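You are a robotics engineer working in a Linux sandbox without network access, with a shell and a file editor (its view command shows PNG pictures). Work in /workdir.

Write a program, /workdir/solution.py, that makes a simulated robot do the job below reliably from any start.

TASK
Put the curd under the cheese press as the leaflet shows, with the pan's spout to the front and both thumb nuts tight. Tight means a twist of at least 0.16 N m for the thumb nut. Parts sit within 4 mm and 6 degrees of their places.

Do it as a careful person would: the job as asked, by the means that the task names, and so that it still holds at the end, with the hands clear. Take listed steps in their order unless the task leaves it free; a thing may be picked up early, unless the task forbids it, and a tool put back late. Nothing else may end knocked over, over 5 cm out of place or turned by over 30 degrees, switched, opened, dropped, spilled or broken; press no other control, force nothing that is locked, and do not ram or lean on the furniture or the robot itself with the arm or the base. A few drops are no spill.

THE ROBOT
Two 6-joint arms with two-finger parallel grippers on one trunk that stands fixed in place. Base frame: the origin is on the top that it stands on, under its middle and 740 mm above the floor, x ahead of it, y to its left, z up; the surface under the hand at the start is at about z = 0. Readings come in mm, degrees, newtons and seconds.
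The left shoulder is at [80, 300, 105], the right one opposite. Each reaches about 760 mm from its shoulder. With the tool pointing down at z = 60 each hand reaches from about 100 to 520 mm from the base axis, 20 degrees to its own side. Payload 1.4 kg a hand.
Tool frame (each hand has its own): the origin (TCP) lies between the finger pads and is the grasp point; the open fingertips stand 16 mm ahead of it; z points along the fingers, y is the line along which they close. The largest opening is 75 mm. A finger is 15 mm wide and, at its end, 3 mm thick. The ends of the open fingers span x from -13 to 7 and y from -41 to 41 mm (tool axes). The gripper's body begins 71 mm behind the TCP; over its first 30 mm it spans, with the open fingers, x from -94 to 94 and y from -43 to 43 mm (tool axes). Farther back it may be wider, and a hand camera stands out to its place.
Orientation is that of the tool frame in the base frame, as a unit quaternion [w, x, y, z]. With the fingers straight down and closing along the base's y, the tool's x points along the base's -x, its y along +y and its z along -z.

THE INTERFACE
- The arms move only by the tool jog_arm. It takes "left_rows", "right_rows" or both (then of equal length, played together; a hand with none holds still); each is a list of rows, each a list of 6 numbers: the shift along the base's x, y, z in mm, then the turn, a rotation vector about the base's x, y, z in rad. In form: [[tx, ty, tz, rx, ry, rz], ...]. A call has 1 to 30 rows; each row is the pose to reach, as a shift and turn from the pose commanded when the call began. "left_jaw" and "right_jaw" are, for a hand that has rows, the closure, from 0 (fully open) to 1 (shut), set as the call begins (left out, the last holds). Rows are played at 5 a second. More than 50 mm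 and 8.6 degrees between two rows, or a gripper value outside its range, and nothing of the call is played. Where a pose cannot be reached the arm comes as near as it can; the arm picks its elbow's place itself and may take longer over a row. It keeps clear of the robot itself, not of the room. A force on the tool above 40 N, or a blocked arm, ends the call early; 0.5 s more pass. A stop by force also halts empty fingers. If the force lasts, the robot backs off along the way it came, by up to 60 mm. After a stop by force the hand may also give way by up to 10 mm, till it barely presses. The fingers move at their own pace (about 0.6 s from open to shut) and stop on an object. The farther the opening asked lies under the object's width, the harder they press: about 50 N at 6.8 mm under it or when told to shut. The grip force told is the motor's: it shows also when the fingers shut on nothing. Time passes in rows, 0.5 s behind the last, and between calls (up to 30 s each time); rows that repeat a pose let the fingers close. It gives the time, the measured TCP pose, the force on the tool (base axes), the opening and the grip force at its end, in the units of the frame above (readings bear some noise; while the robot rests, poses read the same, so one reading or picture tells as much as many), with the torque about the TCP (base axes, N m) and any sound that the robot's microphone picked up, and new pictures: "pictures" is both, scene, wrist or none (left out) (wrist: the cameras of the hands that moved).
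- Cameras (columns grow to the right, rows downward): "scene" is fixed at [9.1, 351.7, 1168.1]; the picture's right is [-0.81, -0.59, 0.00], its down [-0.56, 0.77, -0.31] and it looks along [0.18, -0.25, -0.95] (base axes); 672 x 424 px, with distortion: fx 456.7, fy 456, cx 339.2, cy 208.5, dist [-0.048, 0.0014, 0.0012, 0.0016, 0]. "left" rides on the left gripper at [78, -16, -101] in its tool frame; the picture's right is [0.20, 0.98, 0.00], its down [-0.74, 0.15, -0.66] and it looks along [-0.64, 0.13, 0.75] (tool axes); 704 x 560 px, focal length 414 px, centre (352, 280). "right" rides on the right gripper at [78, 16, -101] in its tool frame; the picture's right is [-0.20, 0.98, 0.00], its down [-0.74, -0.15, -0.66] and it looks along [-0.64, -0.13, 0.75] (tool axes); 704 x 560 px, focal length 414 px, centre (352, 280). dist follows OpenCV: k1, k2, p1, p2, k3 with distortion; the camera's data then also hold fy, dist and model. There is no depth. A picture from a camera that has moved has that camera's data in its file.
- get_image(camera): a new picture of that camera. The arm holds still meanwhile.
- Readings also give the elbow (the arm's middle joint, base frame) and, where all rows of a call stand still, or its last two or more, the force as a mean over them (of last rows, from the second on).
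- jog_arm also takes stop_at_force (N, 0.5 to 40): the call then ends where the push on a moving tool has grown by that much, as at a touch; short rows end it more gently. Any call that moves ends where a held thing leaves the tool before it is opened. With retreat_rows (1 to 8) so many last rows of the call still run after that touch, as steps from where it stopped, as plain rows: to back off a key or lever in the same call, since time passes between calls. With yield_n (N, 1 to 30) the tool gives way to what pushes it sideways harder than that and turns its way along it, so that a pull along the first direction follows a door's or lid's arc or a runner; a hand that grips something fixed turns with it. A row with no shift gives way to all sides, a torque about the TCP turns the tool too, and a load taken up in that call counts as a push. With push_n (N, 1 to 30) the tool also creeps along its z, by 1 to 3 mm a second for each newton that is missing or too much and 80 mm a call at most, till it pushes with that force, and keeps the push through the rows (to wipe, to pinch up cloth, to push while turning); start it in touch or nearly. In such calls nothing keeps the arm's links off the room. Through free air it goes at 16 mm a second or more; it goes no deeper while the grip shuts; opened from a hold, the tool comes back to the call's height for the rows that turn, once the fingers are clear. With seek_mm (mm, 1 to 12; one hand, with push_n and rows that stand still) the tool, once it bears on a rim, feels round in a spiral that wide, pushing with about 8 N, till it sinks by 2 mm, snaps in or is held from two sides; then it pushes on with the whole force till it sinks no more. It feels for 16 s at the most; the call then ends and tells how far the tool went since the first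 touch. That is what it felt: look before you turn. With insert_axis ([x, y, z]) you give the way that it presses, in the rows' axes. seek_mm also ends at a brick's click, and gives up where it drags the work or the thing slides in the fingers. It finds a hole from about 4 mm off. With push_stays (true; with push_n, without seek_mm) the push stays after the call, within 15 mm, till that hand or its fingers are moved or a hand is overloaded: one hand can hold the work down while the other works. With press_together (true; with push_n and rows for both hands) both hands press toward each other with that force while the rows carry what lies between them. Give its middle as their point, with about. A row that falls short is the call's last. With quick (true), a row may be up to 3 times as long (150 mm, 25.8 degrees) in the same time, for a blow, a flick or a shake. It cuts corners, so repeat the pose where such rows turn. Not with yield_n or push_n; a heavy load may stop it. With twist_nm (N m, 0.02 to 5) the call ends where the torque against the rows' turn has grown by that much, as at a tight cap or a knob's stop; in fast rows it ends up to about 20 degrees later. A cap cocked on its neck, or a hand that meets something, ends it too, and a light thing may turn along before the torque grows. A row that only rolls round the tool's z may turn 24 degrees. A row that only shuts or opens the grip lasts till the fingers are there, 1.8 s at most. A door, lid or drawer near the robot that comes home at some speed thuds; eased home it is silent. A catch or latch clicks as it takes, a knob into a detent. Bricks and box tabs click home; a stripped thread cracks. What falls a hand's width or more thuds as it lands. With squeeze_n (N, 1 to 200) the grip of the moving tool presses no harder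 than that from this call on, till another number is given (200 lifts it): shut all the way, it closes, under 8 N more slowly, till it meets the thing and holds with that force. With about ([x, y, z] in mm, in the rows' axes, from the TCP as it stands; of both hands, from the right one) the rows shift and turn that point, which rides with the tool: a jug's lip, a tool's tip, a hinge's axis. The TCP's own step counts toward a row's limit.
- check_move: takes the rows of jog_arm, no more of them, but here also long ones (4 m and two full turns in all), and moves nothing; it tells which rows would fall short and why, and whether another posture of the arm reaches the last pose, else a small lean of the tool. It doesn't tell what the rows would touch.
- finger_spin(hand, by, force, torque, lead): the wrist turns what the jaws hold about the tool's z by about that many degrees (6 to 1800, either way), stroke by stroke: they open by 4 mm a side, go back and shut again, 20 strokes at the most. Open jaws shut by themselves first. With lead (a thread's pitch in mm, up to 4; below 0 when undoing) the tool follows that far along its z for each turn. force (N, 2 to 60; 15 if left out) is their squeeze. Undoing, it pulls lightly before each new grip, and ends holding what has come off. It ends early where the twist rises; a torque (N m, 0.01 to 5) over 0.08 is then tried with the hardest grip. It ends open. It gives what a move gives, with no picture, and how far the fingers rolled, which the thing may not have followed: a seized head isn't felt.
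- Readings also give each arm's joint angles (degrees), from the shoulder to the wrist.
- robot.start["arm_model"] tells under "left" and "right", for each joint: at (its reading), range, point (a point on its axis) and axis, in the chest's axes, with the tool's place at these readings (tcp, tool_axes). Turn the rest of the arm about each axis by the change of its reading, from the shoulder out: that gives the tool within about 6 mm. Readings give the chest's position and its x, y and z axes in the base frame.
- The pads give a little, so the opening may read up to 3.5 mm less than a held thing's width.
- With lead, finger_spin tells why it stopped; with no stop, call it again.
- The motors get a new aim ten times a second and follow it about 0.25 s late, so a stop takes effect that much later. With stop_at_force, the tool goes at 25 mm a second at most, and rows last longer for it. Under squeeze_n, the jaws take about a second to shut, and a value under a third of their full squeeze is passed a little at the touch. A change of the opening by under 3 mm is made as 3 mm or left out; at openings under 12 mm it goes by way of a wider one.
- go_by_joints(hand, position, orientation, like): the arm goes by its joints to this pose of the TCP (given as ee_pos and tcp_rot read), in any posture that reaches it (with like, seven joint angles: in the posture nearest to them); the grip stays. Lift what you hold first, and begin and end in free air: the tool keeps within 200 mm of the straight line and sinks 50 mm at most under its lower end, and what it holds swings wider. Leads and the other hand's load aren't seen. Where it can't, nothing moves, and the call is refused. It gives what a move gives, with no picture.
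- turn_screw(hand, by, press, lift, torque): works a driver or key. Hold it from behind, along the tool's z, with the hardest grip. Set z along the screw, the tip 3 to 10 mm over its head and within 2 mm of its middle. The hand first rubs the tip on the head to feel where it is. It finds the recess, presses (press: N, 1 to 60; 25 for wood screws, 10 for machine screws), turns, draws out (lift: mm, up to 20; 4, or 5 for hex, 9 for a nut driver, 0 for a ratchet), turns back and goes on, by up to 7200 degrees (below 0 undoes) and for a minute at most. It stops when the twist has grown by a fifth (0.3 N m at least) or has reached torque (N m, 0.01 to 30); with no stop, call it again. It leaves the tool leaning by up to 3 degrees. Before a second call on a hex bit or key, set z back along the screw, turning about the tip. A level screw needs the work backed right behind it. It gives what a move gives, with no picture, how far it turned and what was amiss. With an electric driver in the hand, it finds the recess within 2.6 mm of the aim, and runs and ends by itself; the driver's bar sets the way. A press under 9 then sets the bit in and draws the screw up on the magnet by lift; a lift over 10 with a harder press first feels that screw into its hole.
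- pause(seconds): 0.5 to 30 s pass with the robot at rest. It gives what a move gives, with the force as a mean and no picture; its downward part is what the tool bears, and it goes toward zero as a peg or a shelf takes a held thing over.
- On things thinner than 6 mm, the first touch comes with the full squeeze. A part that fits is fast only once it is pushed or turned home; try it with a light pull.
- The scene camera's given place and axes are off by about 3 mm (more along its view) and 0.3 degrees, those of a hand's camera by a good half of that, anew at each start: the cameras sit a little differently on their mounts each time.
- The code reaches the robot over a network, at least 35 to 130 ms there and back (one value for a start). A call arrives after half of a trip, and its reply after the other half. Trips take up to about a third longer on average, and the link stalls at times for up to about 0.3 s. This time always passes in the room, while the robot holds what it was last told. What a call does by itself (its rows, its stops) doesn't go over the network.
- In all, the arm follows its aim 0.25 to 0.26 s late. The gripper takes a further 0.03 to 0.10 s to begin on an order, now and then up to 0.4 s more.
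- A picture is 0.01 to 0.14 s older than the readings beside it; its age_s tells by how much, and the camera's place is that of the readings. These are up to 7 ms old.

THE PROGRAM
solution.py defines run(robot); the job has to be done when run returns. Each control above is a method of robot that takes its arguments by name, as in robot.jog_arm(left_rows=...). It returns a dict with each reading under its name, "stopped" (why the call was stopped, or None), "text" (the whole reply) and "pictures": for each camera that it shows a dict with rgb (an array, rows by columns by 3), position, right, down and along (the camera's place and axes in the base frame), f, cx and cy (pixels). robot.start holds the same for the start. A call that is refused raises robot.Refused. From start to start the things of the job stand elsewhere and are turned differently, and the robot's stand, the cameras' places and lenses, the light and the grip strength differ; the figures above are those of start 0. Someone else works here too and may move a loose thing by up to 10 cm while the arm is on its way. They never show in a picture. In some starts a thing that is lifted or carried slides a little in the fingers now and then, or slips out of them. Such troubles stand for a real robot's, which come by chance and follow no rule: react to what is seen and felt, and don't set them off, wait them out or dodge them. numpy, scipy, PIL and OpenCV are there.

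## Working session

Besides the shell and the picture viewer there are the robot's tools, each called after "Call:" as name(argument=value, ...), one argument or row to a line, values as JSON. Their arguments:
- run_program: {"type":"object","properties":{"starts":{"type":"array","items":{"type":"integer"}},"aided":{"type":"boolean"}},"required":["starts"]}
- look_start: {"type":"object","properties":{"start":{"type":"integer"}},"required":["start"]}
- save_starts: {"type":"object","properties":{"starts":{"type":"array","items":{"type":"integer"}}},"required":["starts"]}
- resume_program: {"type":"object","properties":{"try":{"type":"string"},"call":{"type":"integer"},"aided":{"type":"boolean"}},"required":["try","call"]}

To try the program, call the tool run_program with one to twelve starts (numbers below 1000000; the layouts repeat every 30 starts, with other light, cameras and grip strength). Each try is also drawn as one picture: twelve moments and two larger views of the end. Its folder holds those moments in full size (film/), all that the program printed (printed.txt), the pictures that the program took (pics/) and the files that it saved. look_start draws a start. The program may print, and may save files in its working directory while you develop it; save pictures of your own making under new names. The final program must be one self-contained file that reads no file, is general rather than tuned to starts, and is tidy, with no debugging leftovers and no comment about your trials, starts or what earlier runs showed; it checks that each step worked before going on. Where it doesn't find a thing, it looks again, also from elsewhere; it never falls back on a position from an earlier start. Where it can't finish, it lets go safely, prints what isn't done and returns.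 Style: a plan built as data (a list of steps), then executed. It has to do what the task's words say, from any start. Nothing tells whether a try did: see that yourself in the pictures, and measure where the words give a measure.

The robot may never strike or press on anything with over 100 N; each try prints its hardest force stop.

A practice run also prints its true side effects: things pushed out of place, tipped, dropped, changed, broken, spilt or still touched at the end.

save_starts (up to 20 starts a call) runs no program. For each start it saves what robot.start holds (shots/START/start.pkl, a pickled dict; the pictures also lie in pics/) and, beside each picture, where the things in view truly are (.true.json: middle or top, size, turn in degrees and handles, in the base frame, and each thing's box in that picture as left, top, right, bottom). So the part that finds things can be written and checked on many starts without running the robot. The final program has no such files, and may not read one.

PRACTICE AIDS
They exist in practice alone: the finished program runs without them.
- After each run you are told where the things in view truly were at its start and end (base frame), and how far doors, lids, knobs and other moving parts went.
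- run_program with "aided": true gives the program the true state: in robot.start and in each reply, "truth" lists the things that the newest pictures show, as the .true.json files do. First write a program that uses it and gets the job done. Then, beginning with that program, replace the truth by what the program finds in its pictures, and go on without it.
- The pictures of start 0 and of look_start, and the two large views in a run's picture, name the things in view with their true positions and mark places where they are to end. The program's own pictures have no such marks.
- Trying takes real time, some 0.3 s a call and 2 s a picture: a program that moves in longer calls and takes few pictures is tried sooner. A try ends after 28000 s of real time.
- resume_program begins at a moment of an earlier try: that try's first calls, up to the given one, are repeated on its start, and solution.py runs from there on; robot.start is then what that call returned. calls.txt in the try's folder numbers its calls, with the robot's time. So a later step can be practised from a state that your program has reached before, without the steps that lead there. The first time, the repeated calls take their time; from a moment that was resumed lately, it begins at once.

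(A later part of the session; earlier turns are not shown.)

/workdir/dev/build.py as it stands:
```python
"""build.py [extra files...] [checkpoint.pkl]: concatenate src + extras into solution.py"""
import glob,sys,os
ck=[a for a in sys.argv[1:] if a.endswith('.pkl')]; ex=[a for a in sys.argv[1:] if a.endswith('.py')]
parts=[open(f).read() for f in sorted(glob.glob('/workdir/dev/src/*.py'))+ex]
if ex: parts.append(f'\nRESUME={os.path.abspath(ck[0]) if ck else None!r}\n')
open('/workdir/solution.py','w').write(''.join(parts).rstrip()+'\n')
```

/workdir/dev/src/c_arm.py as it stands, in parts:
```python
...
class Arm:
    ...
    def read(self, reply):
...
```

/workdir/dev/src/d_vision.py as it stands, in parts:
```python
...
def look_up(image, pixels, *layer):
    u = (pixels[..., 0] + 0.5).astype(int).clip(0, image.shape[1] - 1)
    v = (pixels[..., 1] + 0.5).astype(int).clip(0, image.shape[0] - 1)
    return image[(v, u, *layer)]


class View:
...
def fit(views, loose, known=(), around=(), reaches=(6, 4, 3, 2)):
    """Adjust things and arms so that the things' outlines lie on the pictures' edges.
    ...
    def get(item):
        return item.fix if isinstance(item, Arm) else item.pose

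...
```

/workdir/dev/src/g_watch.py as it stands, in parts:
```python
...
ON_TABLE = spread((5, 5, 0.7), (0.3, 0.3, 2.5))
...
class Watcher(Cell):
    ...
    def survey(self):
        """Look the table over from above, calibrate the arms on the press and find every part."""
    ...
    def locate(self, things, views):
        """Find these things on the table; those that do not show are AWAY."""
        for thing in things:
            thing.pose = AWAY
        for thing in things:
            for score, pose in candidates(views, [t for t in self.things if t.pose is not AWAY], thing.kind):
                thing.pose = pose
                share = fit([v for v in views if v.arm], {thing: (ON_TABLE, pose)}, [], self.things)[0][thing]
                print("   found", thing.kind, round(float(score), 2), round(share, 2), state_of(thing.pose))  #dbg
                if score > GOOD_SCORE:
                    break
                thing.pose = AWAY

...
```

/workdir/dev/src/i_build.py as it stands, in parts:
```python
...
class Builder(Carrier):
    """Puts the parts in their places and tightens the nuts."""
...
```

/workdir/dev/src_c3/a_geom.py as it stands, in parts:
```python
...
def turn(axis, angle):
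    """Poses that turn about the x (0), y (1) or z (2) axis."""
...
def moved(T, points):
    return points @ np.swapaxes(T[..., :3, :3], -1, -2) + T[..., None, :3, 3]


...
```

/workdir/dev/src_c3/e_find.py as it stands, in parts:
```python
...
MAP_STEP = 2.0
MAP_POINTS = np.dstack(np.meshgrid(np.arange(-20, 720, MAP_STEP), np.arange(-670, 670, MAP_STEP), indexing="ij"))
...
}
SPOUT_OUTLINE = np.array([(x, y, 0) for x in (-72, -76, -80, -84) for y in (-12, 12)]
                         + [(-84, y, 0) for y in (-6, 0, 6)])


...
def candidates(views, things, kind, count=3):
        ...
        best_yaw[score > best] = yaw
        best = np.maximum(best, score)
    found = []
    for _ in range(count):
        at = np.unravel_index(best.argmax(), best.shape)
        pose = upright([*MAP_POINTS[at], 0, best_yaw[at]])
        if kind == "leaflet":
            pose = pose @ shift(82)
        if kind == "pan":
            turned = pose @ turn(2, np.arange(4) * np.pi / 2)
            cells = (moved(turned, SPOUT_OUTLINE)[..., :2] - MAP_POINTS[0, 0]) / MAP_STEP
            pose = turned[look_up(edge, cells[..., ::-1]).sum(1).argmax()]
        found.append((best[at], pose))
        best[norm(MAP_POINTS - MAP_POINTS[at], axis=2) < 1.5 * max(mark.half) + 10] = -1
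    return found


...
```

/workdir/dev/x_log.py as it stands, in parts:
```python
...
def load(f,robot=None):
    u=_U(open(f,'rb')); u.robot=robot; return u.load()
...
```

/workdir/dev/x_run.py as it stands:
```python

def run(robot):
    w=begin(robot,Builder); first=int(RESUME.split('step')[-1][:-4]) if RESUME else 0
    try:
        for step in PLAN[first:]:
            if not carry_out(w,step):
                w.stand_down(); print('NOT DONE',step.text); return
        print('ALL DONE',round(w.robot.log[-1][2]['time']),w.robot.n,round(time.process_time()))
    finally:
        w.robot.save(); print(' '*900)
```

```bash
cd /workdir/dev; cat src/i_build.py; cat lib.py
```

```text
# ---------------------------------------------------------------- putting the press together

# Where a part belongs on the press, how far above that its guide begins, and how far it may drop.
Place = namedtuple("Place", "kind y z entry drop", defaults=[0.0])
# Parts that go into a close guide go in edge first: how far out that edge is, where it may lie,
# by how much the part is tipped (both in degrees) and how far inside the guide the edge comes down.
Lead = namedtuple("Lead", "radius headings tip inset")
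LEADS = {
    "pan": Lead(86, (48, 132, 228, 312), 4, 4.5),
    "mould": Lead(45, range(0, 360, 60), 4, 3),
    "follower": Lead(41, range(0, 360, 60), 6, 2.5),
}
GUIDES = {"mould": "pan", "follower": "mould"}
PLACED, SEAT_MM, SEAT_LEAN = spread(1.5, 1.2), 3.0, 2.2 * DEG
PITCH, STROKE_STEP, NUT_OPENING = 1.25, 7 * DEG, 42
STOP_TWIST, AIM_TWIST, LEAST_TWIST = 0.3, 0.36, 0.27


def height(part, place):
    """About how far the high side of a part's foot is above a place."""
    relative = inv(place) @ part.world
    return relative[2, 3] + 0.5 * lean_of(relative) * part.size


class Builder(Carrier):
    """Puts the parts in their places and tightens the nuts."""

    def seat_of(self, place):
        return self.press.pose @ shift(0, place.y, place.z)

    def watch(self, helper, arm, part, poses, tools):
        """Bring the helping hand's camera to look at a part across the other camera's line of sight."""
        course = arm.joints_for(np.array(tools))
        keep_out = np.concatenate(arm.balls(course[arm.room(course) > 0], GRIPS[part.kind].opening), 1).reshape(-1, 4)
        sight = unit(poses[:3, 3] - (tools[0] @ arm.mount)[:3, 3])
        posture = self.viewpoint(helper, part, moved(poses, part.body), keep_out, sight)
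        if posture is None:
            return [arm]
        self.travel(helper, posture, jaw=0)
        return [arm, helper]

    def present(self, arm, seat, mouth):
        """Carry the load to the mouth of its guide. Returns the arms whose cameras see it there."""
        part = arm.load
        above = mouth @ shift(z=HOVER) @ inv(part.pose)
        self.travel(arm, arm.joints_for(above))
        self.check_hold(arm)
        arm.way_out = mouth @ shift(z=HOVER) @ inv(part.pose)
        swings = turn(2, np.array([-50, -25, 0, 25, 50]) * DEG * (part.kind == "nut"))
        tools = [arm.way_out, *(seat @ swings @ inv(part.pose)), seat @ inv(part.pose) @ shift(z=-BACK_OFF)]
        return self.watch(self.other(arm), arm, part, mouth @ shift(z=4), tools)

    def align(self, eyes, place):
        """Hold the load at a place in free air and measure it against the press."""
        arm, part = eyes[0], eyes[0].load
        for _ in range(3):
            self.settle(arm, place @ inv(part.pose), 1.5, 3)
            was = part.world
            views = [self.look(eye) for eye in eyes]
            shares = self.measure_at_press(views, part, IN_HAND)
            print("   align", {t.kind[:3]: round(float(s), 2) for t, s in shares.items()}, untwist(inv(was) @ part.world) / U, [untwist(v.arm.fix)[:3] for v in views])  #dbg
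            debug(self, views, "align")  #dbg
            if shares[part] < 0.8 * GRIPS[part.kind].share:
                self.check_hold(arm)
            elif norm((part.world - was)[:2, 3]) < 0.8:
                break

    def wiggle(self, arm, place, radius):
        """Circle the load about a place, ever wider, and come back."""
        t = np.arange(1, MAX_ROWS - 1)
        size = np.minimum(0.3 + t / 24, (t[-1] - t) / 3).clip(0, 1)
        rock = 0 if arm.load.kind in ROUND else 1.5 * DEG
        offsets = np.c_[radius * np.cos(t * 1.05), radius * np.sin(t * 1.05), 0 * t, rock * np.sin(t * 0.67)]
        tools = place @ upright(offsets * size[:, None]) @ inv(arm.load.pose)
        self.play(arm, self.aims(arm, arm.joints_for(tools)))

    def tip_in(self, arm, mouth, attempt):
        """Dip the load's low edge into its guide, slide it against the guide's side and level it."""
        part, lead = arm.load, LEADS[arm.load.kind]
        axes = upright(np.r_[mouth[:3, 3], state_of(self.press.pose)[3]])
        edges = axes @ turn(2, np.array(lead.headings) * DEG) @ shift(lead.radius)
        hand = mouth @ inv(part.pose)
        edge = edges[np.argsort(norm(edges[:, :2, 3] - hand[:2, 3], axis=1))[attempt % len(edges)]]

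        def at(out, up, tip, yaw=0):
            return edge @ shift(out, 0, up) @ turn(1, tip * DEG) @ turn(2, yaw * DEG) @ inv(edge) @ mouth

        rocking = [] if part.kind in ROUND else [at(7, -9, -0.5, yaw) for yaw in (2, -2, 1.5, -1)]
        self.settle(arm, at(-lead.inset, 4, lead.tip) @ inv(part.pose), 1.0, 3)
        self.steer(arm, [at(-lead.inset, -7, lead.tip)], 0.1)
        tell(arm, "dipped", mouth)  #dbg
        self.steer(arm, [at(7, -7, lead.tip)], 0.08)
        tell(arm, "slid", mouth)  #dbg
        self.steer(arm, [at(7, -9, -0.5), *rocking, at(0, -10, 0)], 0.1)
        tell(arm, "level", mouth)  #dbg

    def slip_on(self, arm, mouth, attempt):
        """Set the load on the tip of its rod and circle till it drops."""
        self.settle(arm, mouth @ shift(z=3) @ inv(arm.load.pose), 0.7)
        tell(arm, "over", mouth)  #dbg
        self.steer(arm, [mouth @ shift(z=-8)], 0.1)
        tell(arm, "down", mouth)  #dbg
        if height(arm.load, mouth) > -3.5:
            self.wiggle(arm, mouth @ shift(z=-8), 4 + attempt)
            tell(arm, "wiggled", mouth)  #dbg

    def enter(self, eyes, mouth):
        arm, part = eyes[0], eyes[0].load
        for attempt in range(4):
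            self.align(eyes, mouth @ shift(z=8))
            checkpoint(self, "aligned")  #dbg
            (self.tip_in if part.kind in LEADS else self.slip_on)(arm, mouth, attempt)
            if height(part, mouth) < -3:
                return
        raise Trouble(f"the {part.kind} did not go in")

    def sink(self, arm, seat):
        """Lead the load down its guide, working it free where it sticks, and centre it on its seat."""
        part = arm.load
        for _ in range(12):
            before = height(part, seat)
            if before < 3.5:
                break
            place = seat @ shift(z=max(before - 16, -4))
            self.steer(arm, [place], 0.15)
            tell(arm, "down", seat)  #dbg
            if height(part, seat) > max(before - 9, 3.5):
                self.wiggle(arm, place, 4)
                tell(arm, "wiggled", seat)  #dbg
                if height(part, seat) > max(before - 1, 3.5):
                    raise Trouble(f"the {part.kind} is stuck above its seat")
        if part.kind in LEADS:
            self.settle(arm, seat @ shift(z=1.5) @ inv(part.pose), 0.8, 2)
            self.steer(arm, [seat @ shift(z=-4)], 0.1)
            tell(arm, "centred", seat)  #dbg

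    def sits(self, eyes, part, place, expected, doubt=PLACED):
        """Look whether a part is in its place; if so, it is taken as mounted."""
        part.pose = expected
        views = [self.look(eye) for eye in eyes]
        shares = self.measure_at_press(views, part, doubt)
        off = inv(self.seat_of(place)) @ part.pose
        debug(self, views, "end")  #dbg
        print("   sits", {t.kind[:3]: round(float(s), 2) for t, s in shares.items()}, untwist(off) / U)  #dbg
        rise = place.entry if part.kind == "nut" else 0
        lean = SEAT_LEAN * (3 if part.kind in ("spring", "nut") else 1)
        seen = shares[part] > GRIPS[part.kind].share
        if seen and norm(off[:2, 3]) < SEAT_MM and -SEAT_MM < off[2, 3] < SEAT_MM + rise and lean_of(off) < lean:
            part.place = place
        return seen

    def inspect(self, part, place, expected):
        """After a mishap, look for a part at its place from both sides. Returns whether it shows there."""
        part.pose, eyes = expected, []
        for arm in self.arms:
            posture = self.viewpoint(arm, part, moved(expected, part.body))
            if posture is not None:
                self.travel(arm, posture, jaw=0)
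                eyes.append(arm)
        seen = bool(eyes) and self.sits(eyes, part, place, expected, spread(4, 3))
        if not seen:
            part.pose = AWAY
        self.free_hands()
        return seen

    def mount(self, place):
        """Put a part in its place; a nut is only started on its thread."""
        for part in self.things:
            if part.kind == place.kind and not part.place and part.pose is AWAY:
                self.inspect(part, place, self.seat_of(place) @ shift(z=place.entry / 2 * (part.kind == "nut")))
            if part.place == place:
                return
        seat, entry = self.seat_of(place) @ shift(z=place.drop), place.entry - place.drop
        arm = self.fetch(place.kind, seat, entry)
        part, (seat, ease) = arm.load, self.best_turn(arm, seat, entry)
        if ease < -0.3:
            raise Trouble(f"the {part.kind} has shifted too far in the fingers")
        mouth = seat @ shift(z=entry)
        for guide in self.things:
            if guide.kind == GUIDES.get(part.kind):
                mouth[:2, 3] = guide.pose[:2, 3]
        eyes = self.present(arm, seat, mouth)
        if part.kind == "nut":
            self.start_thread(eyes, mouth)
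        else:
            self.enter(eyes, mouth)
            self.sink(arm, seat)
        self.release(arm)
        fallen = 0 if part.kind == "nut" else place.drop and part.pose[2, 3] - self.seat_of(place)[2, 3]
        self.sits(eyes, part, place, shift(z=-fallen) @ part.pose)
        if not part.place:
            self.free_hands()
            self.inspect(part, place, self.seat_of(place) @ turn(2, state_of(part.pose)[3]))
        if not part.place:
            raise Trouble(f"the {part.kind} does not sit in its place")
        self.free_hands()

    def swing(self, arm, nut, axis, grasp):
        """The longest run of turns about a rod's axis, counted down, at which the arm can hold its nut."""
        yaws = np.arange(np.pi, -np.pi, -3 * DEG)
        joints = arm.joints_for(axis @ turn(2, yaws) @ grasp)
        fine = arm.room(joints) > 3 * DEG
        if fine.any():
            fine[fine] = self.clearance(arm, joints[fine], NUT_OPENING, [nut], tips=30) > 12
        start = np.argmin(fine)
        yaws, fine = np.unwrap(np.roll(yaws, -start)), np.roll(fine, -start)
        run = max((piece[1:] for piece in np.split(yaws, np.flatnonzero(~fine))), key=len)
        return np.linspace(run[0], run[-1], int((run[0] - run[-1]) / STROKE_STEP) + 2) if len(run) > 9 else []

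    def start_thread(self, eyes, mouth):
        """Slip the nut onto its rod and turn it till a pull shows that the thread holds."""
        arm, nut = eyes[0], eyes[0].load
        yaws = self.swing(arm, nut, mouth @ shift(z=6), inv(nut.pose))
        if not len(yaws):
            raise Trouble("there is no room to turn the nut")
        self.steer(arm, mouth @ shift(z=12) @ turn(2, np.linspace(0, wrap(yaws[0]), 8)), 0.6)
        arm.way_out = mouth @ shift(z=10) @ turn(2, yaws[0]) @ inv(nut.pose)
        for attempt in range(3):
            self.enter(eyes, mouth @ turn(2, yaws[0]))
            self.steer(arm, mouth @ shift(z=-13 - 3 * attempt) @ turn(2, yaws), 0.6)
            tell(arm, "turned", mouth)  #dbg
            pressed = nut.world[2, 3]
            self.steer(arm, [mouth @ shift(z=3) @ turn(2, yaws[-1])], 0.2)
            tell(arm, "pulled", mouth)  #dbg
            if nut.world[2, 3] < pressed + 5:
                self.steer(arm, [mouth @ shift(z=pressed - mouth[2, 3]) @ turn(2, yaws[-1])], 0.2)
                return
            self.steer(arm, mouth @ shift(z=8) @ turn(2, yaws[::-1]), 0.6)
        raise Trouble("the nut's thread did not catch")

    def tighten(self, place):
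        """Screw a nut down, stroke by stroke, and twist it tight."""
        nut = next(part for part in self.things if part.place == place)
        axis = self.seat_of(place)
        axis[2, 3] = nut.pose[2, 3]
        ways = [(arm, grasp, self.swing(arm, nut, axis, grasp)) for arm in self.arms for grasp in grasps("nut")[4:]]
        arm, grasp, yaws = max(ways, key=lambda way: len(way[2]) - 12 * way[1][2, 2])
        print("   strokes", arm.hand, round(np.arccos(-grasp[2, 2]) / DEG), yaws[[0, -1]] / DEG)  #dbg
        if not len(yaws):
            raise Trouble("there is no room to turn the nut")
        middle = len(yaws) // 2
        way_in = axis @ turn(2, yaws[middle]) @ grasp @ shift(z=-BACK_OFF)
        self.travel(arm, arm.joints_for(way_in), jaw=NUT_OPENING)
        self.sits([arm], nut, place, nut.pose, spread((0.5, 0.5, 1.5), 0.5))
        axis[2, 3], arm.way_out = nut.pose[2, 3], way_in
        self.settle(arm, axis @ turn(2, yaws[middle]) @ grasp, 1.2, 2)
        arm.trim, back = np.zeros(6), middle
        for _ in range(int(2 * np.pi * (place.entry + 4) / PITCH / (yaws[0] - yaws[-1]))):
            aims = self.aims(arm, arm.joints_for(axis @ turn(2, yaws) @ grasp))
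            self.play(arm, aims[[back, *range(back, -1, -1), 0]], jaw=NUT_OPENING)
            stopped = self.play(arm, aims[[0, 0, *range(len(aims))]], jaw=0, twist_nm=STOP_TWIST)
            back = norm(step_between(arm.aim, aims)[:, 3:], axis=1).argmin()
            print("      stroke", back, arm.opening, arm.force, arm.torque, stopped)  #dbg
            if abs(arm.opening - GRIPS["nut"].width) > 4:
                raise Trouble("the fingers have lost the nut")
            axis = axis @ shift(z=PITCH * (yaws[back] - yaws[0]) / (2 * np.pi))
            if stopped:
                self.play(arm, aims[[back, *range(back, -1, -1), 0]], jaw=NUT_OPENING)
                twist_nm, back = self.twist_home(arm, axis, grasp, yaws), 6
                if twist_nm > LEAST_TWIST:
                    break
        else:
            raise Trouble("the nut does not come tight")
        self.let_go(arm, NUT_OPENING)
        self.sits([arm], nut, place, axis, spread((0.5, 0.5, 1.5), 0.5))
        if nut.pose[2, 3] > self.seat_of(place)[2, 3] + SEAT_MM:
            raise Trouble("the nut is stuck above its spring")
        self.free_hands()

    def twist_home(self, arm, axis, grasp, yaws):
        """Turn the nut in small steps till it bears the twist aimed at. Returns the most that it bore."""
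        self.jaw(arm, 0)
        twists = []
        for yaw in np.linspace(yaws[0], yaws[6], 15)[1:]:
            self.play(arm, self.aims(arm, arm.joints_for(axis @ turn(2, np.full(3, yaw)) @ grasp)))
            twists.append(arm.torque[2])
            if twists[-1] > AIM_TWIST:
                break
        print("      twists", np.array(twists))  #dbg
        return max(twists)


# ---------------------------------------------------------------- the plan

BAR_FOOT = DECK + PAN_FLOOR + CURD_TOP + BOSS_TOP
BAR_TOP = BAR_FOOT + BAR_HEIGHT
NUT_FOOT = BAR_TOP + SPRING_HEIGHT
PAN = Place("pan", 0, DECK, BRACKETS)
MOULD = Place("mould", 0, DECK + PAN_FLOOR, LUGS)
FOLLOWER = Place("follower", 0, MOULD.z + CURD_TOP, MOULD_RIM - CURD_TOP)
BAR = Place("bar", 0, BAR_FOOT, ROD_TOP - BAR_FOOT)
LEFT_SPRING, RIGHT_SPRING = (Place("spring", s * ROD_Y, BAR_TOP, ROD_TOP - BAR_TOP, 24) for s in SIGNS)
LEFT_NUT, RIGHT_NUT = (Place("nut", s * ROD_Y, NUT_FOOT, ROD_TOP - NUT_FOOT, 9) for s in SIGNS)

Step = namedtuple("Step", "text action arguments")
PLAN = [
    Step("find the press and its parts", Builder.survey, ()),
    Step("set the pan on the base, its spout to the front", Builder.mount, (PAN,)),
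    Step("stand the mould with the curd in the pan", Builder.mount, (MOULD,)),
    Step("lay the follower on the curd", Builder.mount, (FOLLOWER,)),
    Step("slide the cross bar down the rods", Builder.mount, (BAR,)),
    Step("put the right spring on", Builder.mount, (RIGHT_SPRING,)),
    Step("put the left spring on", Builder.mount, (LEFT_SPRING,)),
    Step("start the right thumb nut", Builder.mount, (RIGHT_NUT,)),
    Step("start the left thumb nut", Builder.mount, (LEFT_NUT,)),
    Step("tighten the right thumb nut", Builder.tighten, (RIGHT_NUT,)),
    Step("tighten the left thumb nut", Builder.tighten, (LEFT_NUT,)),
    Step("make sure that the right thumb nut is still tight", Builder.tighten, (RIGHT_NUT,)),
]
ATTEMPTS = 6


def carry_out(builder, step):
    """Do one step; after a mishap, free the hands, look around and try again. Returns whether it was done."""
    for attempt in range(ATTEMPTS):
        try:
            if attempt:
                builder.free_hands()
                builder.rescan()
            checkpoint(builder, f"step{PLAN.index(step)}")  #dbg
            print("STEP", step.text, attempt, round(builder.robot.log[-1][2]["time"]), round(time.process_time()))  #dbg
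            step.action(builder, *step.arguments)
            return True
        except Trouble as trouble:
            print(f"Trouble while trying to {step.text}: {trouble}.")
    return False


def run(robot):
    builder = Builder(robot)
    for number, step in enumerate(PLAN):
        if not carry_out(builder, step):
            builder.stand_down()
            print("Not done: " + "; ".join(left.text for left in PLAN[number:]) + ".")
            return
    print("The curd is under the press and both thumb nuts are tight.")
import glob, pickle, json, sys, time
for _f in sorted(glob.glob('/workdir/dev/src/*.py')): exec(compile(open(_f).read(),_f,'exec'))
np.set_printoptions(precision=2,suppress=True,linewidth=200)
def draw(v,things,im=None,z=2,col=(0,0,255),occ=None):
    if im is None: im=cv2.resize(v.rgb[...,::-1],None,fx=z,fy=z,interpolation=cv2.INTER_CUBIC)
    for t in things:
        for u in v.edges_of(t,things if occ is None else occ)[1]:
            cv2.circle(im,tuple(np.round(((u+.5)*z-.5)*8).astype(int)),7,col,-1,cv2.LINE_AA,3)
    return im
def true_pose(t):
    k=t['name'].split()[-1]; x,y,_=t['centre']; a=t['yaw']*DEG; z=t['foot_top_z'][0]
    if k=='pan': return k,upright([x,y,z,a+np.pi/2])@shift(13)
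    if k in('bar','leaflet'): return k,upright([x,y,z,a+np.pi/2])
    return k,upright([x,y,z,0])
def truth(s):
    out={}
    for c in ('scene','left','right'):
        for t in json.load(open(f'/workdir/shots/{s%30}/pics/000_{c}.true.json'))['things']: out[t['name'],tuple(t['centre'])]=Thing(*true_pose(t))
    return list(out.values())
def start_view(s):
    d=pickle.load(open(f'/workdir/shots/{s}/start.pkl','rb')); arms=[Arm(h) for h in SIDES]
    for a in arms: a.read(d)
    return View(d['pictures']['scene'],None,np.vstack([a.cover() for a in arms]))
class Fake:
    def __init__(s,log): s.start=log[0][2]
    def get_image(s,camera): return s.reply
def replay(path):
    """cell, views of a logged run"""
    log=pickle.load(open(path+'/log.pkl','rb')); f=Fake(log); c=Cell(f); views=[]
    for name,k,o in log[1:]:
        if name=='get_image':
            f.reply=o; views.append(c.look({a.hand:a for a in c.arms}.get(k['camera'])))
        else:
            for a in c.arms: a.read(o)
    return c,views
def grid(ims,cols,out,scale=1):
    ims=[cv2.resize(i,None,fx=scale,fy=scale,interpolation=cv2.INTER_AREA) for i in ims]
    H=max(i.shape[0] for i in ims); W=max(i.shape[1] for i in ims); M=np.zeros(((len(ims)+cols-1)//cols*H,cols*W,3),np.uint8)
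    for k,i in enumerate(ims): M[k//cols*H:k//cols*H+i.shape[0],k%cols*W:k%cols*W+i.shape[1]]=i
    cv2.imwrite('/workdir/dev/'+out,M)
import os
def calibrated(s,run='010'):
    c,views=replay(f'/workdir/runs/{run}_start{s}'); f=f'/tmp/cal_{run}_{s}.pkl'
    if not os.path.exists(f):
        press=Thing('press',candidates(views,[],'press')[0][1]); cal=Calibration(c.arms,press)
        slab=SOLIDS['press'][0].fill(20); todo=views[1:]
        while todo:
            fr=[v.sees(moved(press.pose,slab),[]).mean() for v in todo]; i=int(np.argmax(fr)); v=todo.pop(i)
            if max(fr)<0.3: break
            cal.sight(v,[press])
        pickle.dump((press.pose,[a.error for a in c.arms]),open(f,'wb'))
    P,E=pickle.load(open(f,'rb'))
    for a,e in zip(c.arms,E): a.error=e
    return c,views,Thing('press',P)
_d=draw; exec(open('/workdir/dev/x_log.py').read()); draw=_d
def ld(pat,k=-1): return load(sorted(glob.glob('/workdir/runs/'+pat))[k])
```

View /workdir/start0/pics/000_scene.png

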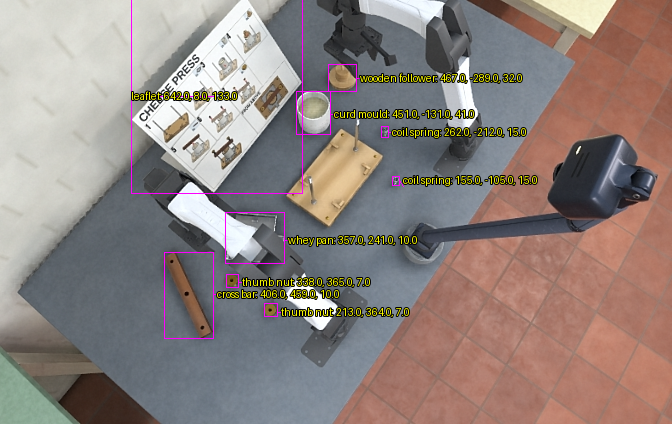

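```bash
cd /workdir; ls runs | tail -12; cat runs/025_start32/printed.txt | head -40; ls runs/025_start32; python3 -c "
import json
for t in json.load(open('/workdir/shots/2/pics/000_scene.true.json'))['things']: print(t)
"
```

```text
017_start3
018_start0
019_start0
020_start0
021_start0
022_start0
023_start0
024_start0
025_start31
025_start32
025_start33
025_start35
STEP find the press and its parts 0 0 0
   found leaflet 0.85 0.85 [ 634.61 -175.99    1.26    0.05]
   found mould 0.75 0.84 [ 251.84 -251.7    -0.94    0.  ]
   found bar 0.85 0.74 [372.9  302.29  -0.71  -1.44]
   found follower 0.87 0.79 [460.48 -55.87   0.55   0.  ]
   found pan 0.7 0.26 [281.33 187.97   0.16  -3.04]
   found nut 0.9 0.91 [254.59 412.38  -0.02   0.  ]
   found nut 0.89 0.91 [191.86 365.79  -0.04   0.  ]
   found spring 0.69 0.82 [ 372.28 -307.8    -0.1     0.  ]
   found spring 0.6 0.84 [ 344.14 -238.62   -0.02    0.  ]
                                                                                                                                                                                                                                                                                                                                                                                                                                                                                                                                                                                                                                                                                                                                                                                                                                                                                                                                    
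Traceback (most recent call last):
  File "solution.py", line 1874, in run
    if not carry_out(w,step):
           ~~~~~~~~~^^^^^^^^
  File "solution.py", line 1805, in carry_out
    print("STEP", step.text, attempt, round(builder.robot.log[-1][2]["time"]), round(time.process_time()))  #dbg
                                            ~~~~~~~~~~~~~~~~~~~~~~~~^^^^^^^^
KeyError: 'time'
calls.txt
ck0000_step0.pkl
ck0036_step1.pkl
film
film.png
log.pkl
pics
printed.txt
solution.py
{'name': 'whey pan', 'centre': [284.0, 178.0, 10.0], 'size': [128.0, 142.0, 20.0], 'yaw': 3.0, 'tilt': 0, 'foot_top_z': [0.0, 20.0], 'box': [258, 240, 324, 284]}
{'name': 'curd mould', 'centre': [249.0, -252.0, 41.0], 'size': [90.0, 90.0, 82.0], 'yaw': 0.0, 'tilt': 0, 'foot_top_z': [0.0, 82.0], 'box': [392, 153, 426, 194]}
{'name': 'wooden follower', 'centre': [459.0, -58.0, 32.0], 'size': [82.0, 82.0, 63.0], 'yaw': -162.0, 'tilt': 0, 'foot_top_z': [0.0, 63.0], 'box': [298, 166, 326, 193]}
{'name': 'cross bar', 'centre': [373.0, 300.0, 10.0], 'size': [230.0, 30.0, 20.0], 'yaw': 7.0, 'tilt': 0, 'foot_top_z': [0.0, 20.0], 'box': [201, 241, 274, 294]}
{'name': 'coil spring', 'centre': [341.0, -240.0, 15.0], 'size': [18.0, 18.0, 30.0], 'yaw': 141.0, 'tilt': 0, 'foot_top_z': [0.0, 30.0], 'box': [379, 162, 385, 173]}
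{'name': 'coil spring', 'centre': [368.0, -308.0, 15.0], 'size': [18.0, 18.0, 30.0], 'yaw': -15.0, 'tilt': 0, 'foot_top_z': [0.0, 30.0], 'box': [386, 148, 392, 158]}
{'name': 'thumb nut', 'centre': [192.0, 365.0, 7.0], 'size': [30.0, 30.0, 14.0], 'yaw': 111.0, 'tilt': 0, 'foot_top_z': [0.0, 14.0], 'box': [257, 318, 270, 331]}
{'name': 'thumb nut', 'centre': [255.0, 411.0, 7.0], 'size': [30.0, 30.0, 14.0], 'yaw': 86.0, 'tilt': 0, 'foot_top_z': [0.0, 14.0], 'box': [224, 314, 238, 327]}
{'name': 'leaflet', 'centre': [632.0, -179.0, 133.0], 'size': [420.0, 193.0, 265.0], 'yaw': -88.0, 'tilt': 0, 'foot_top_z': [0.0, 265.0], 'box': [229, 35, 363, 180]}
```

```bash
cd /workdir/dev
python3 - <<'E'
import re
def sub(f,a,b,n=1):
    s=open(f).read(); assert s.count(a)>=1,(f,a); open(f,'w').write(s.replace(a,b) if n==0 else s.replace(a,b,n))
sub('x_log.py',"s.n=0\n","s.n=0; s.t=0\n")
sub('x_log.py',"s.n+=1\n","s.n+=1; s.t=round(o.get('time',s.t))\n")
sub('x_run.py',"round(w.robot.log[-1][2]['time'])","w.robot.t")
sub('x_run.py',"' '*900","' '*1500")
sub('src/i_build.py','round(builder.robot.log[-1][2]["time"])','builder.robot.t, builder.robot.n')
sub('src/e_find.py','''SPOUT_OUTLINE = np.array([(x, y, 0) for x in (-72, -76, -80, -84) for y in (-12, 12)]
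                         + [(-84, y, 0) for y in (-6, 0, 6)])
''','')
sub('src/e_find.py','''        if kind == "pan":
            turned = pose @ turn(2, np.arange(4) * np.pi / 2)
            cells = (moved(turned, SPOUT_OUTLINE)[..., :2] - MAP_POINTS[0, 0]) / MAP_STEP
            pose = turned[look_up(edge, cells[..., ::-1]).sum(1).argmax()]
''','')
sub('src/g_watch.py','''                thing.pose = pose
                share = fit([v for v in views if v.arm], {thing: (ON_TABLE, pose)}, [], self.things)[0][thing]
''','''                fits = []
                for thing.pose in pose @ turn(2, np.arange(4 if thing.kind == "pan" else 1) * np.pi / 2):
                    shares, _ = fit([v for v in views if v.arm], {thing: (ON_TABLE, thing.pose)}, [], self.things)
                    fits.append((shares[thing], thing.pose))
                share, thing.pose = max(fits, key=lambda pair: pair[0])
                if len(fits) > 1: print("      turns", np.array([f[0] for f in fits]))  #dbg
''')
E
cat >> lib.py <<'E'

from PIL import Image
class Replay:
    """a robot that answers from a logged run"""
    class Refused(Exception): pass
    class End(Exception): pass
    def __init__(s,run,skip=0):
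        s.dir=sorted(glob.glob('/workdir/runs/'+run))[-1]; s.log=pickle.load(open(s.dir+'/log.pkl','rb')); s.start=s.log[0][2]; s.i=0
        s.pics=[p for p in sorted(glob.glob(s.dir+'/pics/*.png'),key=lambda p:int(os.path.basename(p).split('_')[0])) if not os.path.basename(p).startswith('000_')]
        s.n=0; s.t=0
    def seek(s,i):
        s.i=s.n=i; s.pics=s.pics[sum(l[0]=='get_image' for l in s.log[:i+1]):]
    def __getattr__(s,name):
        def f(**k):
            s.i+=1; s.n+=1
            if s.i>=len(s.log) or s.log[s.i][0]!=name: raise s.End((s.i,name))
            o=dict(s.log[s.i][2])
            if name=='get_image':
                p=s.pics.pop(0); o['pictures']={k['camera']:{a:np.array(b) if isinstance(b,list) else b for a,b in json.load(open(p[:-4]+'.json')).items()}|{'rgb':np.array(Image.open(p))}}
            return o
        return f
E
cat > t41.py <<'E'
from lib import *
for r in sys.argv[1:]:
    b=Builder(Replay(r)); t=time.time(); b.survey(); print(r,time.time()-t)
E
python t41.py 025_start32 025_start31 025_start33 025_start35 | grep -E "turns|pan|025"
```

```text
      turns [0.74 0.28 0.82 0.26]
   found pan 0.7 0.82 [283.3  192.18   0.09   1.62]
025_start32 25.91108274459839
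      turns [0.87 0.27 0.77 0.28]
   found pan 0.67 0.87 [292.74 221.45  -0.31  -1.21]
025_start31 23.678910732269287
      turns [0.8  0.31 0.73 0.32]
   found pan 0.69 0.8 [268.97 327.99  -1.68  -0.19]
025_start33 24.061370134353638
      turns [0.7  0.22 0.78 0.23]
   found pan 0.71 0.78 [246.31  95.83  -0.33  -1.71]
025_start35 23.816240549087524
```

```bash
cd /workdir/dev; python build.py x_log.py x_run.py
cat > rep.sh <<'E'
#!/bin/bash
for d in /workdir/runs/$1*; do echo "== $d"; grep -aE "^(Trouble|NOT|ALL|Trace|[A-Za-z.]*Error)|LOST|relay|twists" $d/printed.txt | cut -c1-170; grep -a "^STEP" $d/printed.txt | tail -1; done
E
chmod +x rep.sh
```

```text
(no output)
```

Call:
run_program(
  starts=[31,32,33,35],
)

```text
start 31: the program ran to its end; ended at 899 s after 443 calls; force stops 0; side effects: none; picture: runs/026_start31/film.png
truly, at the start (base frame, mm): whey pan middle [288.0, 235.0, 10.0], turned -159.0 degrees; curd mould middle [460.0, -66.0, 41.0], turned -126.0 degrees; wooden follower middle [375.0, -236.0, 32.0], turned 63.0 degrees; cross bar middle [525.0, 180.0, 10.0], turned -3.0 degrees; coil spring middle [476.0, -423.0, 15.0], turned 23.0 degrees; coil spring middle [144.0, -239.0, 15.0], turned 102.0 degrees; thumb nut middle [405.0, 332.0, 7.0], turned 85.0 degrees; leaflet middle [655.0, -145.0, 133.0], turned -88.0 degrees
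truly, at the end (base frame, mm): whey pan middle [282.0, -20.0, 32.0], turned -90.0 degrees; curd mould middle [294.0, -21.0, 67.0], turned -154.0 degrees; wooden follower middle [295.0, -20.0, 113.0], turned 63.0 degrees; cross bar middle [296.0, -21.0, 141.0], turned -90.0 degrees; coil spring middle [295.0, 74.0, 166.0], turned -43.0 degrees; thumb nut middle [295.0, 75.0, 196.0], turned -111.0 degrees; thumb nut middle [295.0, -115.0, 196.0], turned -28.0 degrees; leaflet middle [655.0, -145.0, 133.0], turned -88.0 degrees
 down [ 0.02  0.83 -8.23 -0.03 -0.15  0.08] [ 0.  -1.   0.1]
      turned [  0.14   0.93  -9.77   0.36  -0.09 -49.81] [0.  0.1 1.6]
      pulled [ -0.79   0.95  -8.6   -2.05  -0.53 -51.21] [-1.   0.4 -8.8]
Trouble while trying to start the left thumb nut: the way is out of the left arm's reach.
Trouble while trying to start the left thumb nut: the way is out of the left arm's reach.
Trouble while trying to start the left thumb nut: the way is out of the left arm's reach.
Trouble while trying to start the left thumb nut: the way is out of the left arm's reach.
Trouble while trying to start the left thumb nut: the way is out of the left arm's reach.
Trouble while trying to start the left thumb nut: the way is out of the left arm's reach.
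Trouble while freeing the hands: the way is out of the left arm's reach.
Trouble while freeing the hands: the way is out of the left arm's reach.
Trouble while freeing the hands: the way is out of the left arm's reach.
NOT DONE start the left thumb nut

start 32: the program ran to its end; ended at 996 s after 486 calls; force stops 0; side effects: none; picture: runs/026_start32/film.png
truly, at the start (base frame, mm): whey pan middle [284.0, 178.0, 10.0], turned 3.0 degrees; curd mould middle [249.0, -252.0, 41.0], turned 0.0 degrees; wooden follower middle [459.0, -58.0, 32.0], turned -162.0 degrees; cross bar middle [373.0, 300.0, 10.0], turned 7.0 degrees; coil spring middle [341.0, -240.0, 15.0], turned 141.0 degrees; coil spring middle [368.0, -308.0, 15.0], turned -15.0 degrees; thumb nut middle [192.0, 365.0, 7.0], turned 111.0 degrees; thumb nut middle [255.0, 411.0, 7.0], turned 86.0 degrees; leaflet middle [632.0, -179.0, 133.0], turned -88.0 degrees
truly, at the end (base frame, mm): whey pan middle [283.0, -20.0, 32.0], turned -90.0 degrees; curd mould middle [295.0, -21.0, 67.0], turned 5.0 degrees; wooden follower middle [295.0, -20.0, 113.0], turned 169.0 degrees; cross bar middle [295.0, -19.0, 141.0], turned -90.0 degrees; coil spring middle [295.0, -115.0, 166.0], turned -101.0 degrees; coil spring middle [295.0, 74.0, 166.0], turned 60.0 degrees; thumb nut middle [295.0, 75.0, 196.0], turned -47.0 degrees; thumb nut middle [295.0, -115.0, 196.0], turned -84.0 degrees; leaflet middle [632.0, -179.0, 133.0], turned -88.0 degrees
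ed [ 0.16  1.01 -8.63  0.29 -0.17  0.04] [-0.3  0.5 -2. ]
      turned [ -0.05   0.47  -9.43   0.85   0.31 -47.11] [ 0.3 -0.4  1.6]
      pulled [ -0.3    0.12  -8.49  -1.54   0.42 -47.98] [-0.5 -0.1 -8. ]
Trouble while trying to start the left thumb nut: the way is out of the left arm's reach.
Trouble while trying to start the left thumb nut: the way is out of the left arm's reach.
Trouble while trying to start the left thumb nut: the way is out of the left arm's reach.
Trouble while trying to start the left thumb nut: the way is out of the left arm's reach.
Trouble while trying to start the left thumb nut: the way is out of the left arm's reach.
Trouble while trying to start the left thumb nut: the way is out of the left arm's reach.
Trouble while freeing the hands: the way is out of the left arm's reach.
Trouble while freeing the hands: the way is out of the left arm's reach.
Trouble while freeing the hands: the way is out of the left arm's reach.
NOT DONE start the left thumb nut

start 33: the program ran to its end; ended at 966 s after 483 calls; force stops 0; side effects: none; picture: runs/026_start33/film.png
truly, at the start (base frame, mm): whey pan middle [253.0, 329.0, 10.0], turned -100.0 degrees; curd mould middle [239.0, -318.0, 41.0], turned -176.0 degrees; wooden follower middle [507.0, -274.0, 32.0], turned -11.0 degrees; cross bar middle [440.0, 175.0, 10.0], turned -69.0 degrees; coil spring middle [401.0, -5.0, 15.0], turned 36.0 degrees; coil spring middle [132.0, -31.0, 15.0], turned -33.0 degrees; thumb nut middle [155.0, 480.0, 7.0], turned 72.0 degrees; thumb nut middle [301.0, 443.0, 7.0], turned 149.0 degrees; leaflet middle [636.0, 117.0, 133.0], turned -82.0 degrees
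truly, at the end (base frame, mm): whey pan middle [281.0, 80.0, 32.0], turned -90.0 degrees; curd mould middle [294.0, 80.0, 67.0], turned -74.0 degrees; wooden follower middle [295.0, 80.0, 113.0], turned 64.0 degrees; cross bar middle [296.0, 79.0, 141.0], turned -90.0 degrees; coil spring middle [295.0, -15.0, 166.0], turned -71.0 degrees; thumb nut middle [155.0, 480.0, 7.0], turned 72.0 degrees; thumb nut middle [295.0, -15.0, 196.0], turned 23.0 degrees; leaflet middle [636.0, 117.0, 133.0], turned -82.0 degrees
 -0.87])]
      over [ 0.13 -0.32  2.    0.12  0.15  0.1 ] [ 0.4 -0.5 -0.8]
      down [ 0.02  0.5  -5.51  0.07 -0.29  0.12] [-0.1  0.   0.4]
      turned [ -0.29  -1.97  -9.95   0.23  -0.03 -50.38] [-1.1  0.  -1. ]
      pulled [ -0.94  -1.66  -9.04  -1.57   1.06 -51.63] [-4.4 -0.4 -8.2]
Trouble while trying to start the right thumb nut: the way is out of the left arm's reach.
Trouble while trying to start the right thumb nut: the way is out of the left arm's reach.
Trouble while trying to start the right thumb nut: the way is out of the left arm's reach.
Trouble while trying to start the right thumb nut: the way is out of the left arm's reach.
Trouble while trying to start the right thumb nut: the way is out of the left arm's reach.
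Trouble while freeing the hands: the way is out of the left arm's reach.
Trouble while freeing the hands: the way is out of the left arm's reach.
Trouble while freeing the hands: the way is out of the left arm's reach.
NOT DONE start the right thumb nut

start 35: the program ran to its end; ended at 961 s after 496 calls; force stops 0; side effects: none; picture: runs/026_start35/film.png
truly, at the start (base frame, mm): whey pan middle [247.0, 109.0, 10.0], turned 172.0 degrees; curd mould middle [314.0, -378.0, 41.0], turned 115.0 degrees; wooden follower middle [458.0, -354.0, 32.0], turned 98.0 degrees; cross bar middle [291.0, 376.0, 10.0], turned -164.0 degrees; coil spring middle [259.0, -269.0, 15.0], turned 35.0 degrees; thumb nut middle [381.0, 250.0, 7.0], turned 111.0 degrees; thumb nut middle [325.0, 237.0, 7.0], turned 73.0 degrees; leaflet middle [538.0, -59.0, 133.0], turned -91.0 degrees
truly, at the end (base frame, mm): whey pan middle [281.0, -120.0, 32.0], turned -90.0 degrees; curd mould middle [293.0, -119.0, 67.0], turned -152.0 degrees; wooden follower middle [294.0, -119.0, 113.0], turned 113.0 degrees; cross bar middle [295.0, -119.0, 141.0], turned 90.0 degrees; coil spring middle [259.0, -269.0, 15.0], turned 35.0 degrees; coil spring middle [295.0, -214.0, 166.0], turned 150.0 degrees; thumb nut middle [381.0, 250.0, 7.0], turned 111.0 degrees; thumb nut middle [325.0, 237.0, 7.0], turned 73.0 degrees; leaflet middle [538.0, -59.0, 133.0], turned -91.0 degrees
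8 -0.62 -0.02 -0.09  0.32] [0.2 0.1 0.3]
   sits {'mou': 0.95, 'bar': 0.93, 'fol': 0.8, 'pan': 0.88, 'spr': 0.33, 'pre': 0.85} [-1.14 -0.82  0.22 -0.21  0.28 15.27]
   sits {'mou': 0.82, 'bar': 0.91, 'fol': 0.92, 'pan': 0.87, 'spr': 0.73, 'pre': 0.82} [-1.26 -0.2  16.84  0.39  0.45 15.17]
Trouble while trying to put the right spring on: the spring does not sit in its place.
   found nut 0.9 0.66 [327.53 236.66  -0.13   0.  ]
   found nut 0.87 0.57 [383.6  250.61  -0.03   0.  ]
   found spring 0.53 0.92 [ 259.17 -268.8    -0.01   -0.  ]
STEP put the right spring on 5 935 486 91
   pick spring right 0.79 tilt 40 [-6.43  0.   26.66] [ 294.6  -215.1   166.74    0.26]
   look 0.71 [ 5.55 -1.03  0.23  0.01  0.01 -0.  ]
   look 0.57 [ 0.11 -0.81  0.21 -0.    0.   -0.  ]
   look 0.59 [-0.01 -0.22  0.3  -0.02 -0.   -0.  ]
   grip 7.5 [ 0.47  0.52 -1.16 -0.01 -0.44 -0.18] [0.8 0.3 1.8]
Trouble while trying to put the right spring on: the grip missed the spring.
NOT DONE put the right spring on
```

```bash
cd /workdir/dev; ./rep.sh 026; grep -a -A40 "^STEP put the right spring on 0" ../runs/026_start35/printed.txt | cut -c1-220
```

```text
== /workdir/runs/026_start31
Trouble while trying to put the left spring on: the spring does not sit in its place.
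Trouble while trying to start the left thumb nut: the way is out of the left arm's reach.
Trouble while trying to start the left thumb nut: the way is out of the left arm's reach.
Trouble while trying to start the left thumb nut: the way is out of the left arm's reach.
Trouble while trying to start the left thumb nut: the way is out of the left arm's reach.
Trouble while trying to start the left thumb nut: the way is out of the left arm's reach.
Trouble while trying to start the left thumb nut: the way is out of the left arm's reach.
Trouble while freeing the hands: the way is out of the left arm's reach.
Trouble while freeing the hands: the way is out of the left arm's reach.
Trouble while freeing the hands: the way is out of the left arm's reach.
NOT DONE start the left thumb nut
STEP start the left thumb nut 0 822 402 81
== /workdir/runs/026_start32
   LOST [ 230.39 -197.46   91.36   -0.11] time: 217.5 93
Trouble while trying to stand the mould with the curd in the pan: the mould has slipped out of the fingers.
Trouble while trying to slide the cross bar down the rods: the bar is stuck above its seat.
Trouble while trying to start the left thumb nut: the way is out of the left arm's reach.
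Trouble while trying to start the left thumb nut: the way is out of the left arm's reach.
Trouble while trying to start the left thumb nut: the way is out of the left arm's reach.
Trouble while trying to start the left thumb nut: the way is out of the left arm's reach.
Trouble while trying to start the left thumb nut: the way is out of the left arm's reach.
Trouble while trying to start the left thumb nut: the way is out of the left arm's reach.
Trouble while freeing the hands: the way is out of the left arm's reach.
Trouble while freeing the hands: the way is out of the left arm's reach.
Trouble while freeing the hands: the way is out of the left arm's reach.
NOT DONE start the left thumb nut
STEP start the left thumb nut 0 916 446 98
== /workdir/runs/026_start33
Trouble while trying to put the right spring on: the spring does not sit in its place.
Trouble while trying to put the right spring on: the spring does not sit in its place.
Trouble while trying to start the right thumb nut: the nut is not where it was.
Trouble while trying to start the right thumb nut: the way is out of the left arm's reach.
Trouble while trying to start the right thumb nut: the way is out of the left arm's reach.
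Trouble while trying to start the right thumb nut: the way is out of the left arm's reach.
Trouble while trying to start the right thumb nut: the way is out of the left arm's reach.
Trouble while trying to start the right thumb nut: the way is out of the left arm's reach.
Trouble while freeing the hands: the way is out of the left arm's reach.
Trouble while freeing the hands: the way is out of the left arm's reach.
Trouble while freeing the hands: the way is out of the left arm's reach.
NOT DONE start the right thumb nut
STEP start the right thumb nut 1 890 442 87
== /workdir/runs/026_start35
   relay -4.94 0.36 [317.41 346.42   0.    -1.79]
Trouble while trying to put the right spring on: the spring does not sit in its place.
Trouble while trying to put the right spring on: the spring is not where it was.
Trouble while trying to put the right spring on: the spring is not where it was.
   LOST [ 368.46 -300.91  163.84    0.16] time: 781.0 398
Trouble while trying to put the right spring on: the spring has slipped out of the fingers.
Trouble while trying to put the right spring on: the spring does not sit in its place.
Trouble while trying to put the right spring on: the grip missed the spring.
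NOT DONE put the right spring on
STEP put the right spring on 5 935 486 91
STEP put the right spring on 0 495 243 56
   pick spring right 0.71 tilt 30 [-2.5   4.33 27.66] [ 203.78 -372.12   -0.06   -0.  ]
   look 0.73 [-0.16 -2.03  0.   -0.    0.    0.  ]
   look 0.67 [-1.45 -0.28 -0.12  0.   -0.01  0.  ]
   look 0.72 [ 0.8  -0.24  0.17  0.01 -0.01 -0.  ]
   grip 16.8 [ 0.92 -0.14 -0.34 -0.11 -0.09  0.23] [-0.9  0.6  1.4]
   look 1.0 [ 0.03  0.04 -0.65 -0.    0.02  0.  ]
   look 0.84 [ 0.11  0.47  0.2  -0.03 -0.02 -0.  ]
   align {'mou': 0.86, 'bar': 0.97, 'fol': 0.9, 'pan': 0.0, 'spr': 0.59, 'pre': 0.88} [ 0.42  0.6  -0.1   0.31  0.2   0.04] [array([ 0.66,  0.65, -0.73]), array([-0.18, -0.54, -1.75])]
      over [ 0.17 -0.12  3.82  0.16  0.04  0.04] [-0.3  0.4  0.5]
      down [-0.16 -0.09 -8.34  0.15  0.07  0.15] [ 0.1 -0.1 -0.2]
      down [-0.4  -0.15 -0.52  0.16  0.07  0.15] [ 0.3 -0.2  0.1]
   sits {'mou': 0.88, 'bar': 0.93, 'fol': 0.88, 'pan': 0.86, 'spr': 0.25, 'pre': 0.87} [-1.05 -1.22  0.57  0.21  0.67 75.45]
   sits {'mou': 0.71, 'bar': 0.99, 'fol': 0.88, 'pan': 0.72, 'spr': 0.51, 'pre': 0.8} [-0.92 -1.04 16.87  1.52 -1.13 75.35]
Trouble while trying to put the right spring on: the spring does not sit in its place.
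   found nut 0.89 0.66 [327.84 236.72  -0.17   0.  ]
   found nut 0.87 0.53 [383.35 251.46  -0.15   0.  ]
   found spring 0.51 0.91 [ 259.36 -268.92    0.01   -0.  ]
STEP put the right spring on 1 608 304 65
   pick spring right 0.86 tilt 40 [-3.21  5.57 26.66] [ 294.94 -215.95  166.78    1.31]
   look 0.77 [ 2.68 -5.9   0.28  0.01  0.   -0.  ]
   look 0.6 [-1.02 -0.64  0.22  0.   -0.   -0.  ]
   look 0.52 [-0.02  0.02  0.18 -0.01  0.02 -0.  ]
   grip 16.8 [ 0.31  0.42 -1.52 -0.16 -0.22  0.08] [-0.5  0.2  0.6]
   look 0.53 [-0.01  0.41 -0.1  -0.11 -0.13  0.  ]
   look 0.43 [ 1.16  0.96 -0.72 -0.12  0.07 -0.  ]
   align {'mou': 0.88, 'bar': 0.98, 'fol': 0.87, 'pan': 0.0, 'spr': 0.3, 'pre': 0.84} [-1.43  3.03  1.32 -0.42  0.05 -0.08] [array([ 0.81,  0.24, -1.23]), array([-1.44, -1.01, -1.28])]
   look 0.36 [-0.04  0.   -0.08  0.02 -0.01 -0.  ]
   look 0.03 [-3.64  5.38 -6.79  4.84  3.33 -0.04]
Trouble while trying to put the right spring on: the spring is not where it was.
   look 0.89 [-0.42 -0.51  0.18  0.09  0.06  0.  ]
   found nut 0.89 0.64 [327.91 236.58  -0.21   0.  ]
   found nut 0.86 0.56 [384.07 250.68  -0.15   0.  ]
   found spring 0.71 0.87 [ 321.27 -316.42   -0.     -0.  ]
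   found spring 0.52 0.93 [ 259.41 -268.64   -0.01   -0.  ]
STEP put the right spring on 2 702 356 73
   pick spring right 0.94 tilt 30 [-5.    0.   27.66] [ 321.27 -316.42   -0.     -0.  ]
   look 0.64 [-0.78  0.24 -0.05 -0.01 -0.    0.  ]
   look 0.0 [0. 0. 0. 0. 0. 0.]
Trouble while trying to put the right spring on: the spring is not where it was.
   found nut 0.9 0.65 [327.78 236.62  -0.04   0.  ]
```

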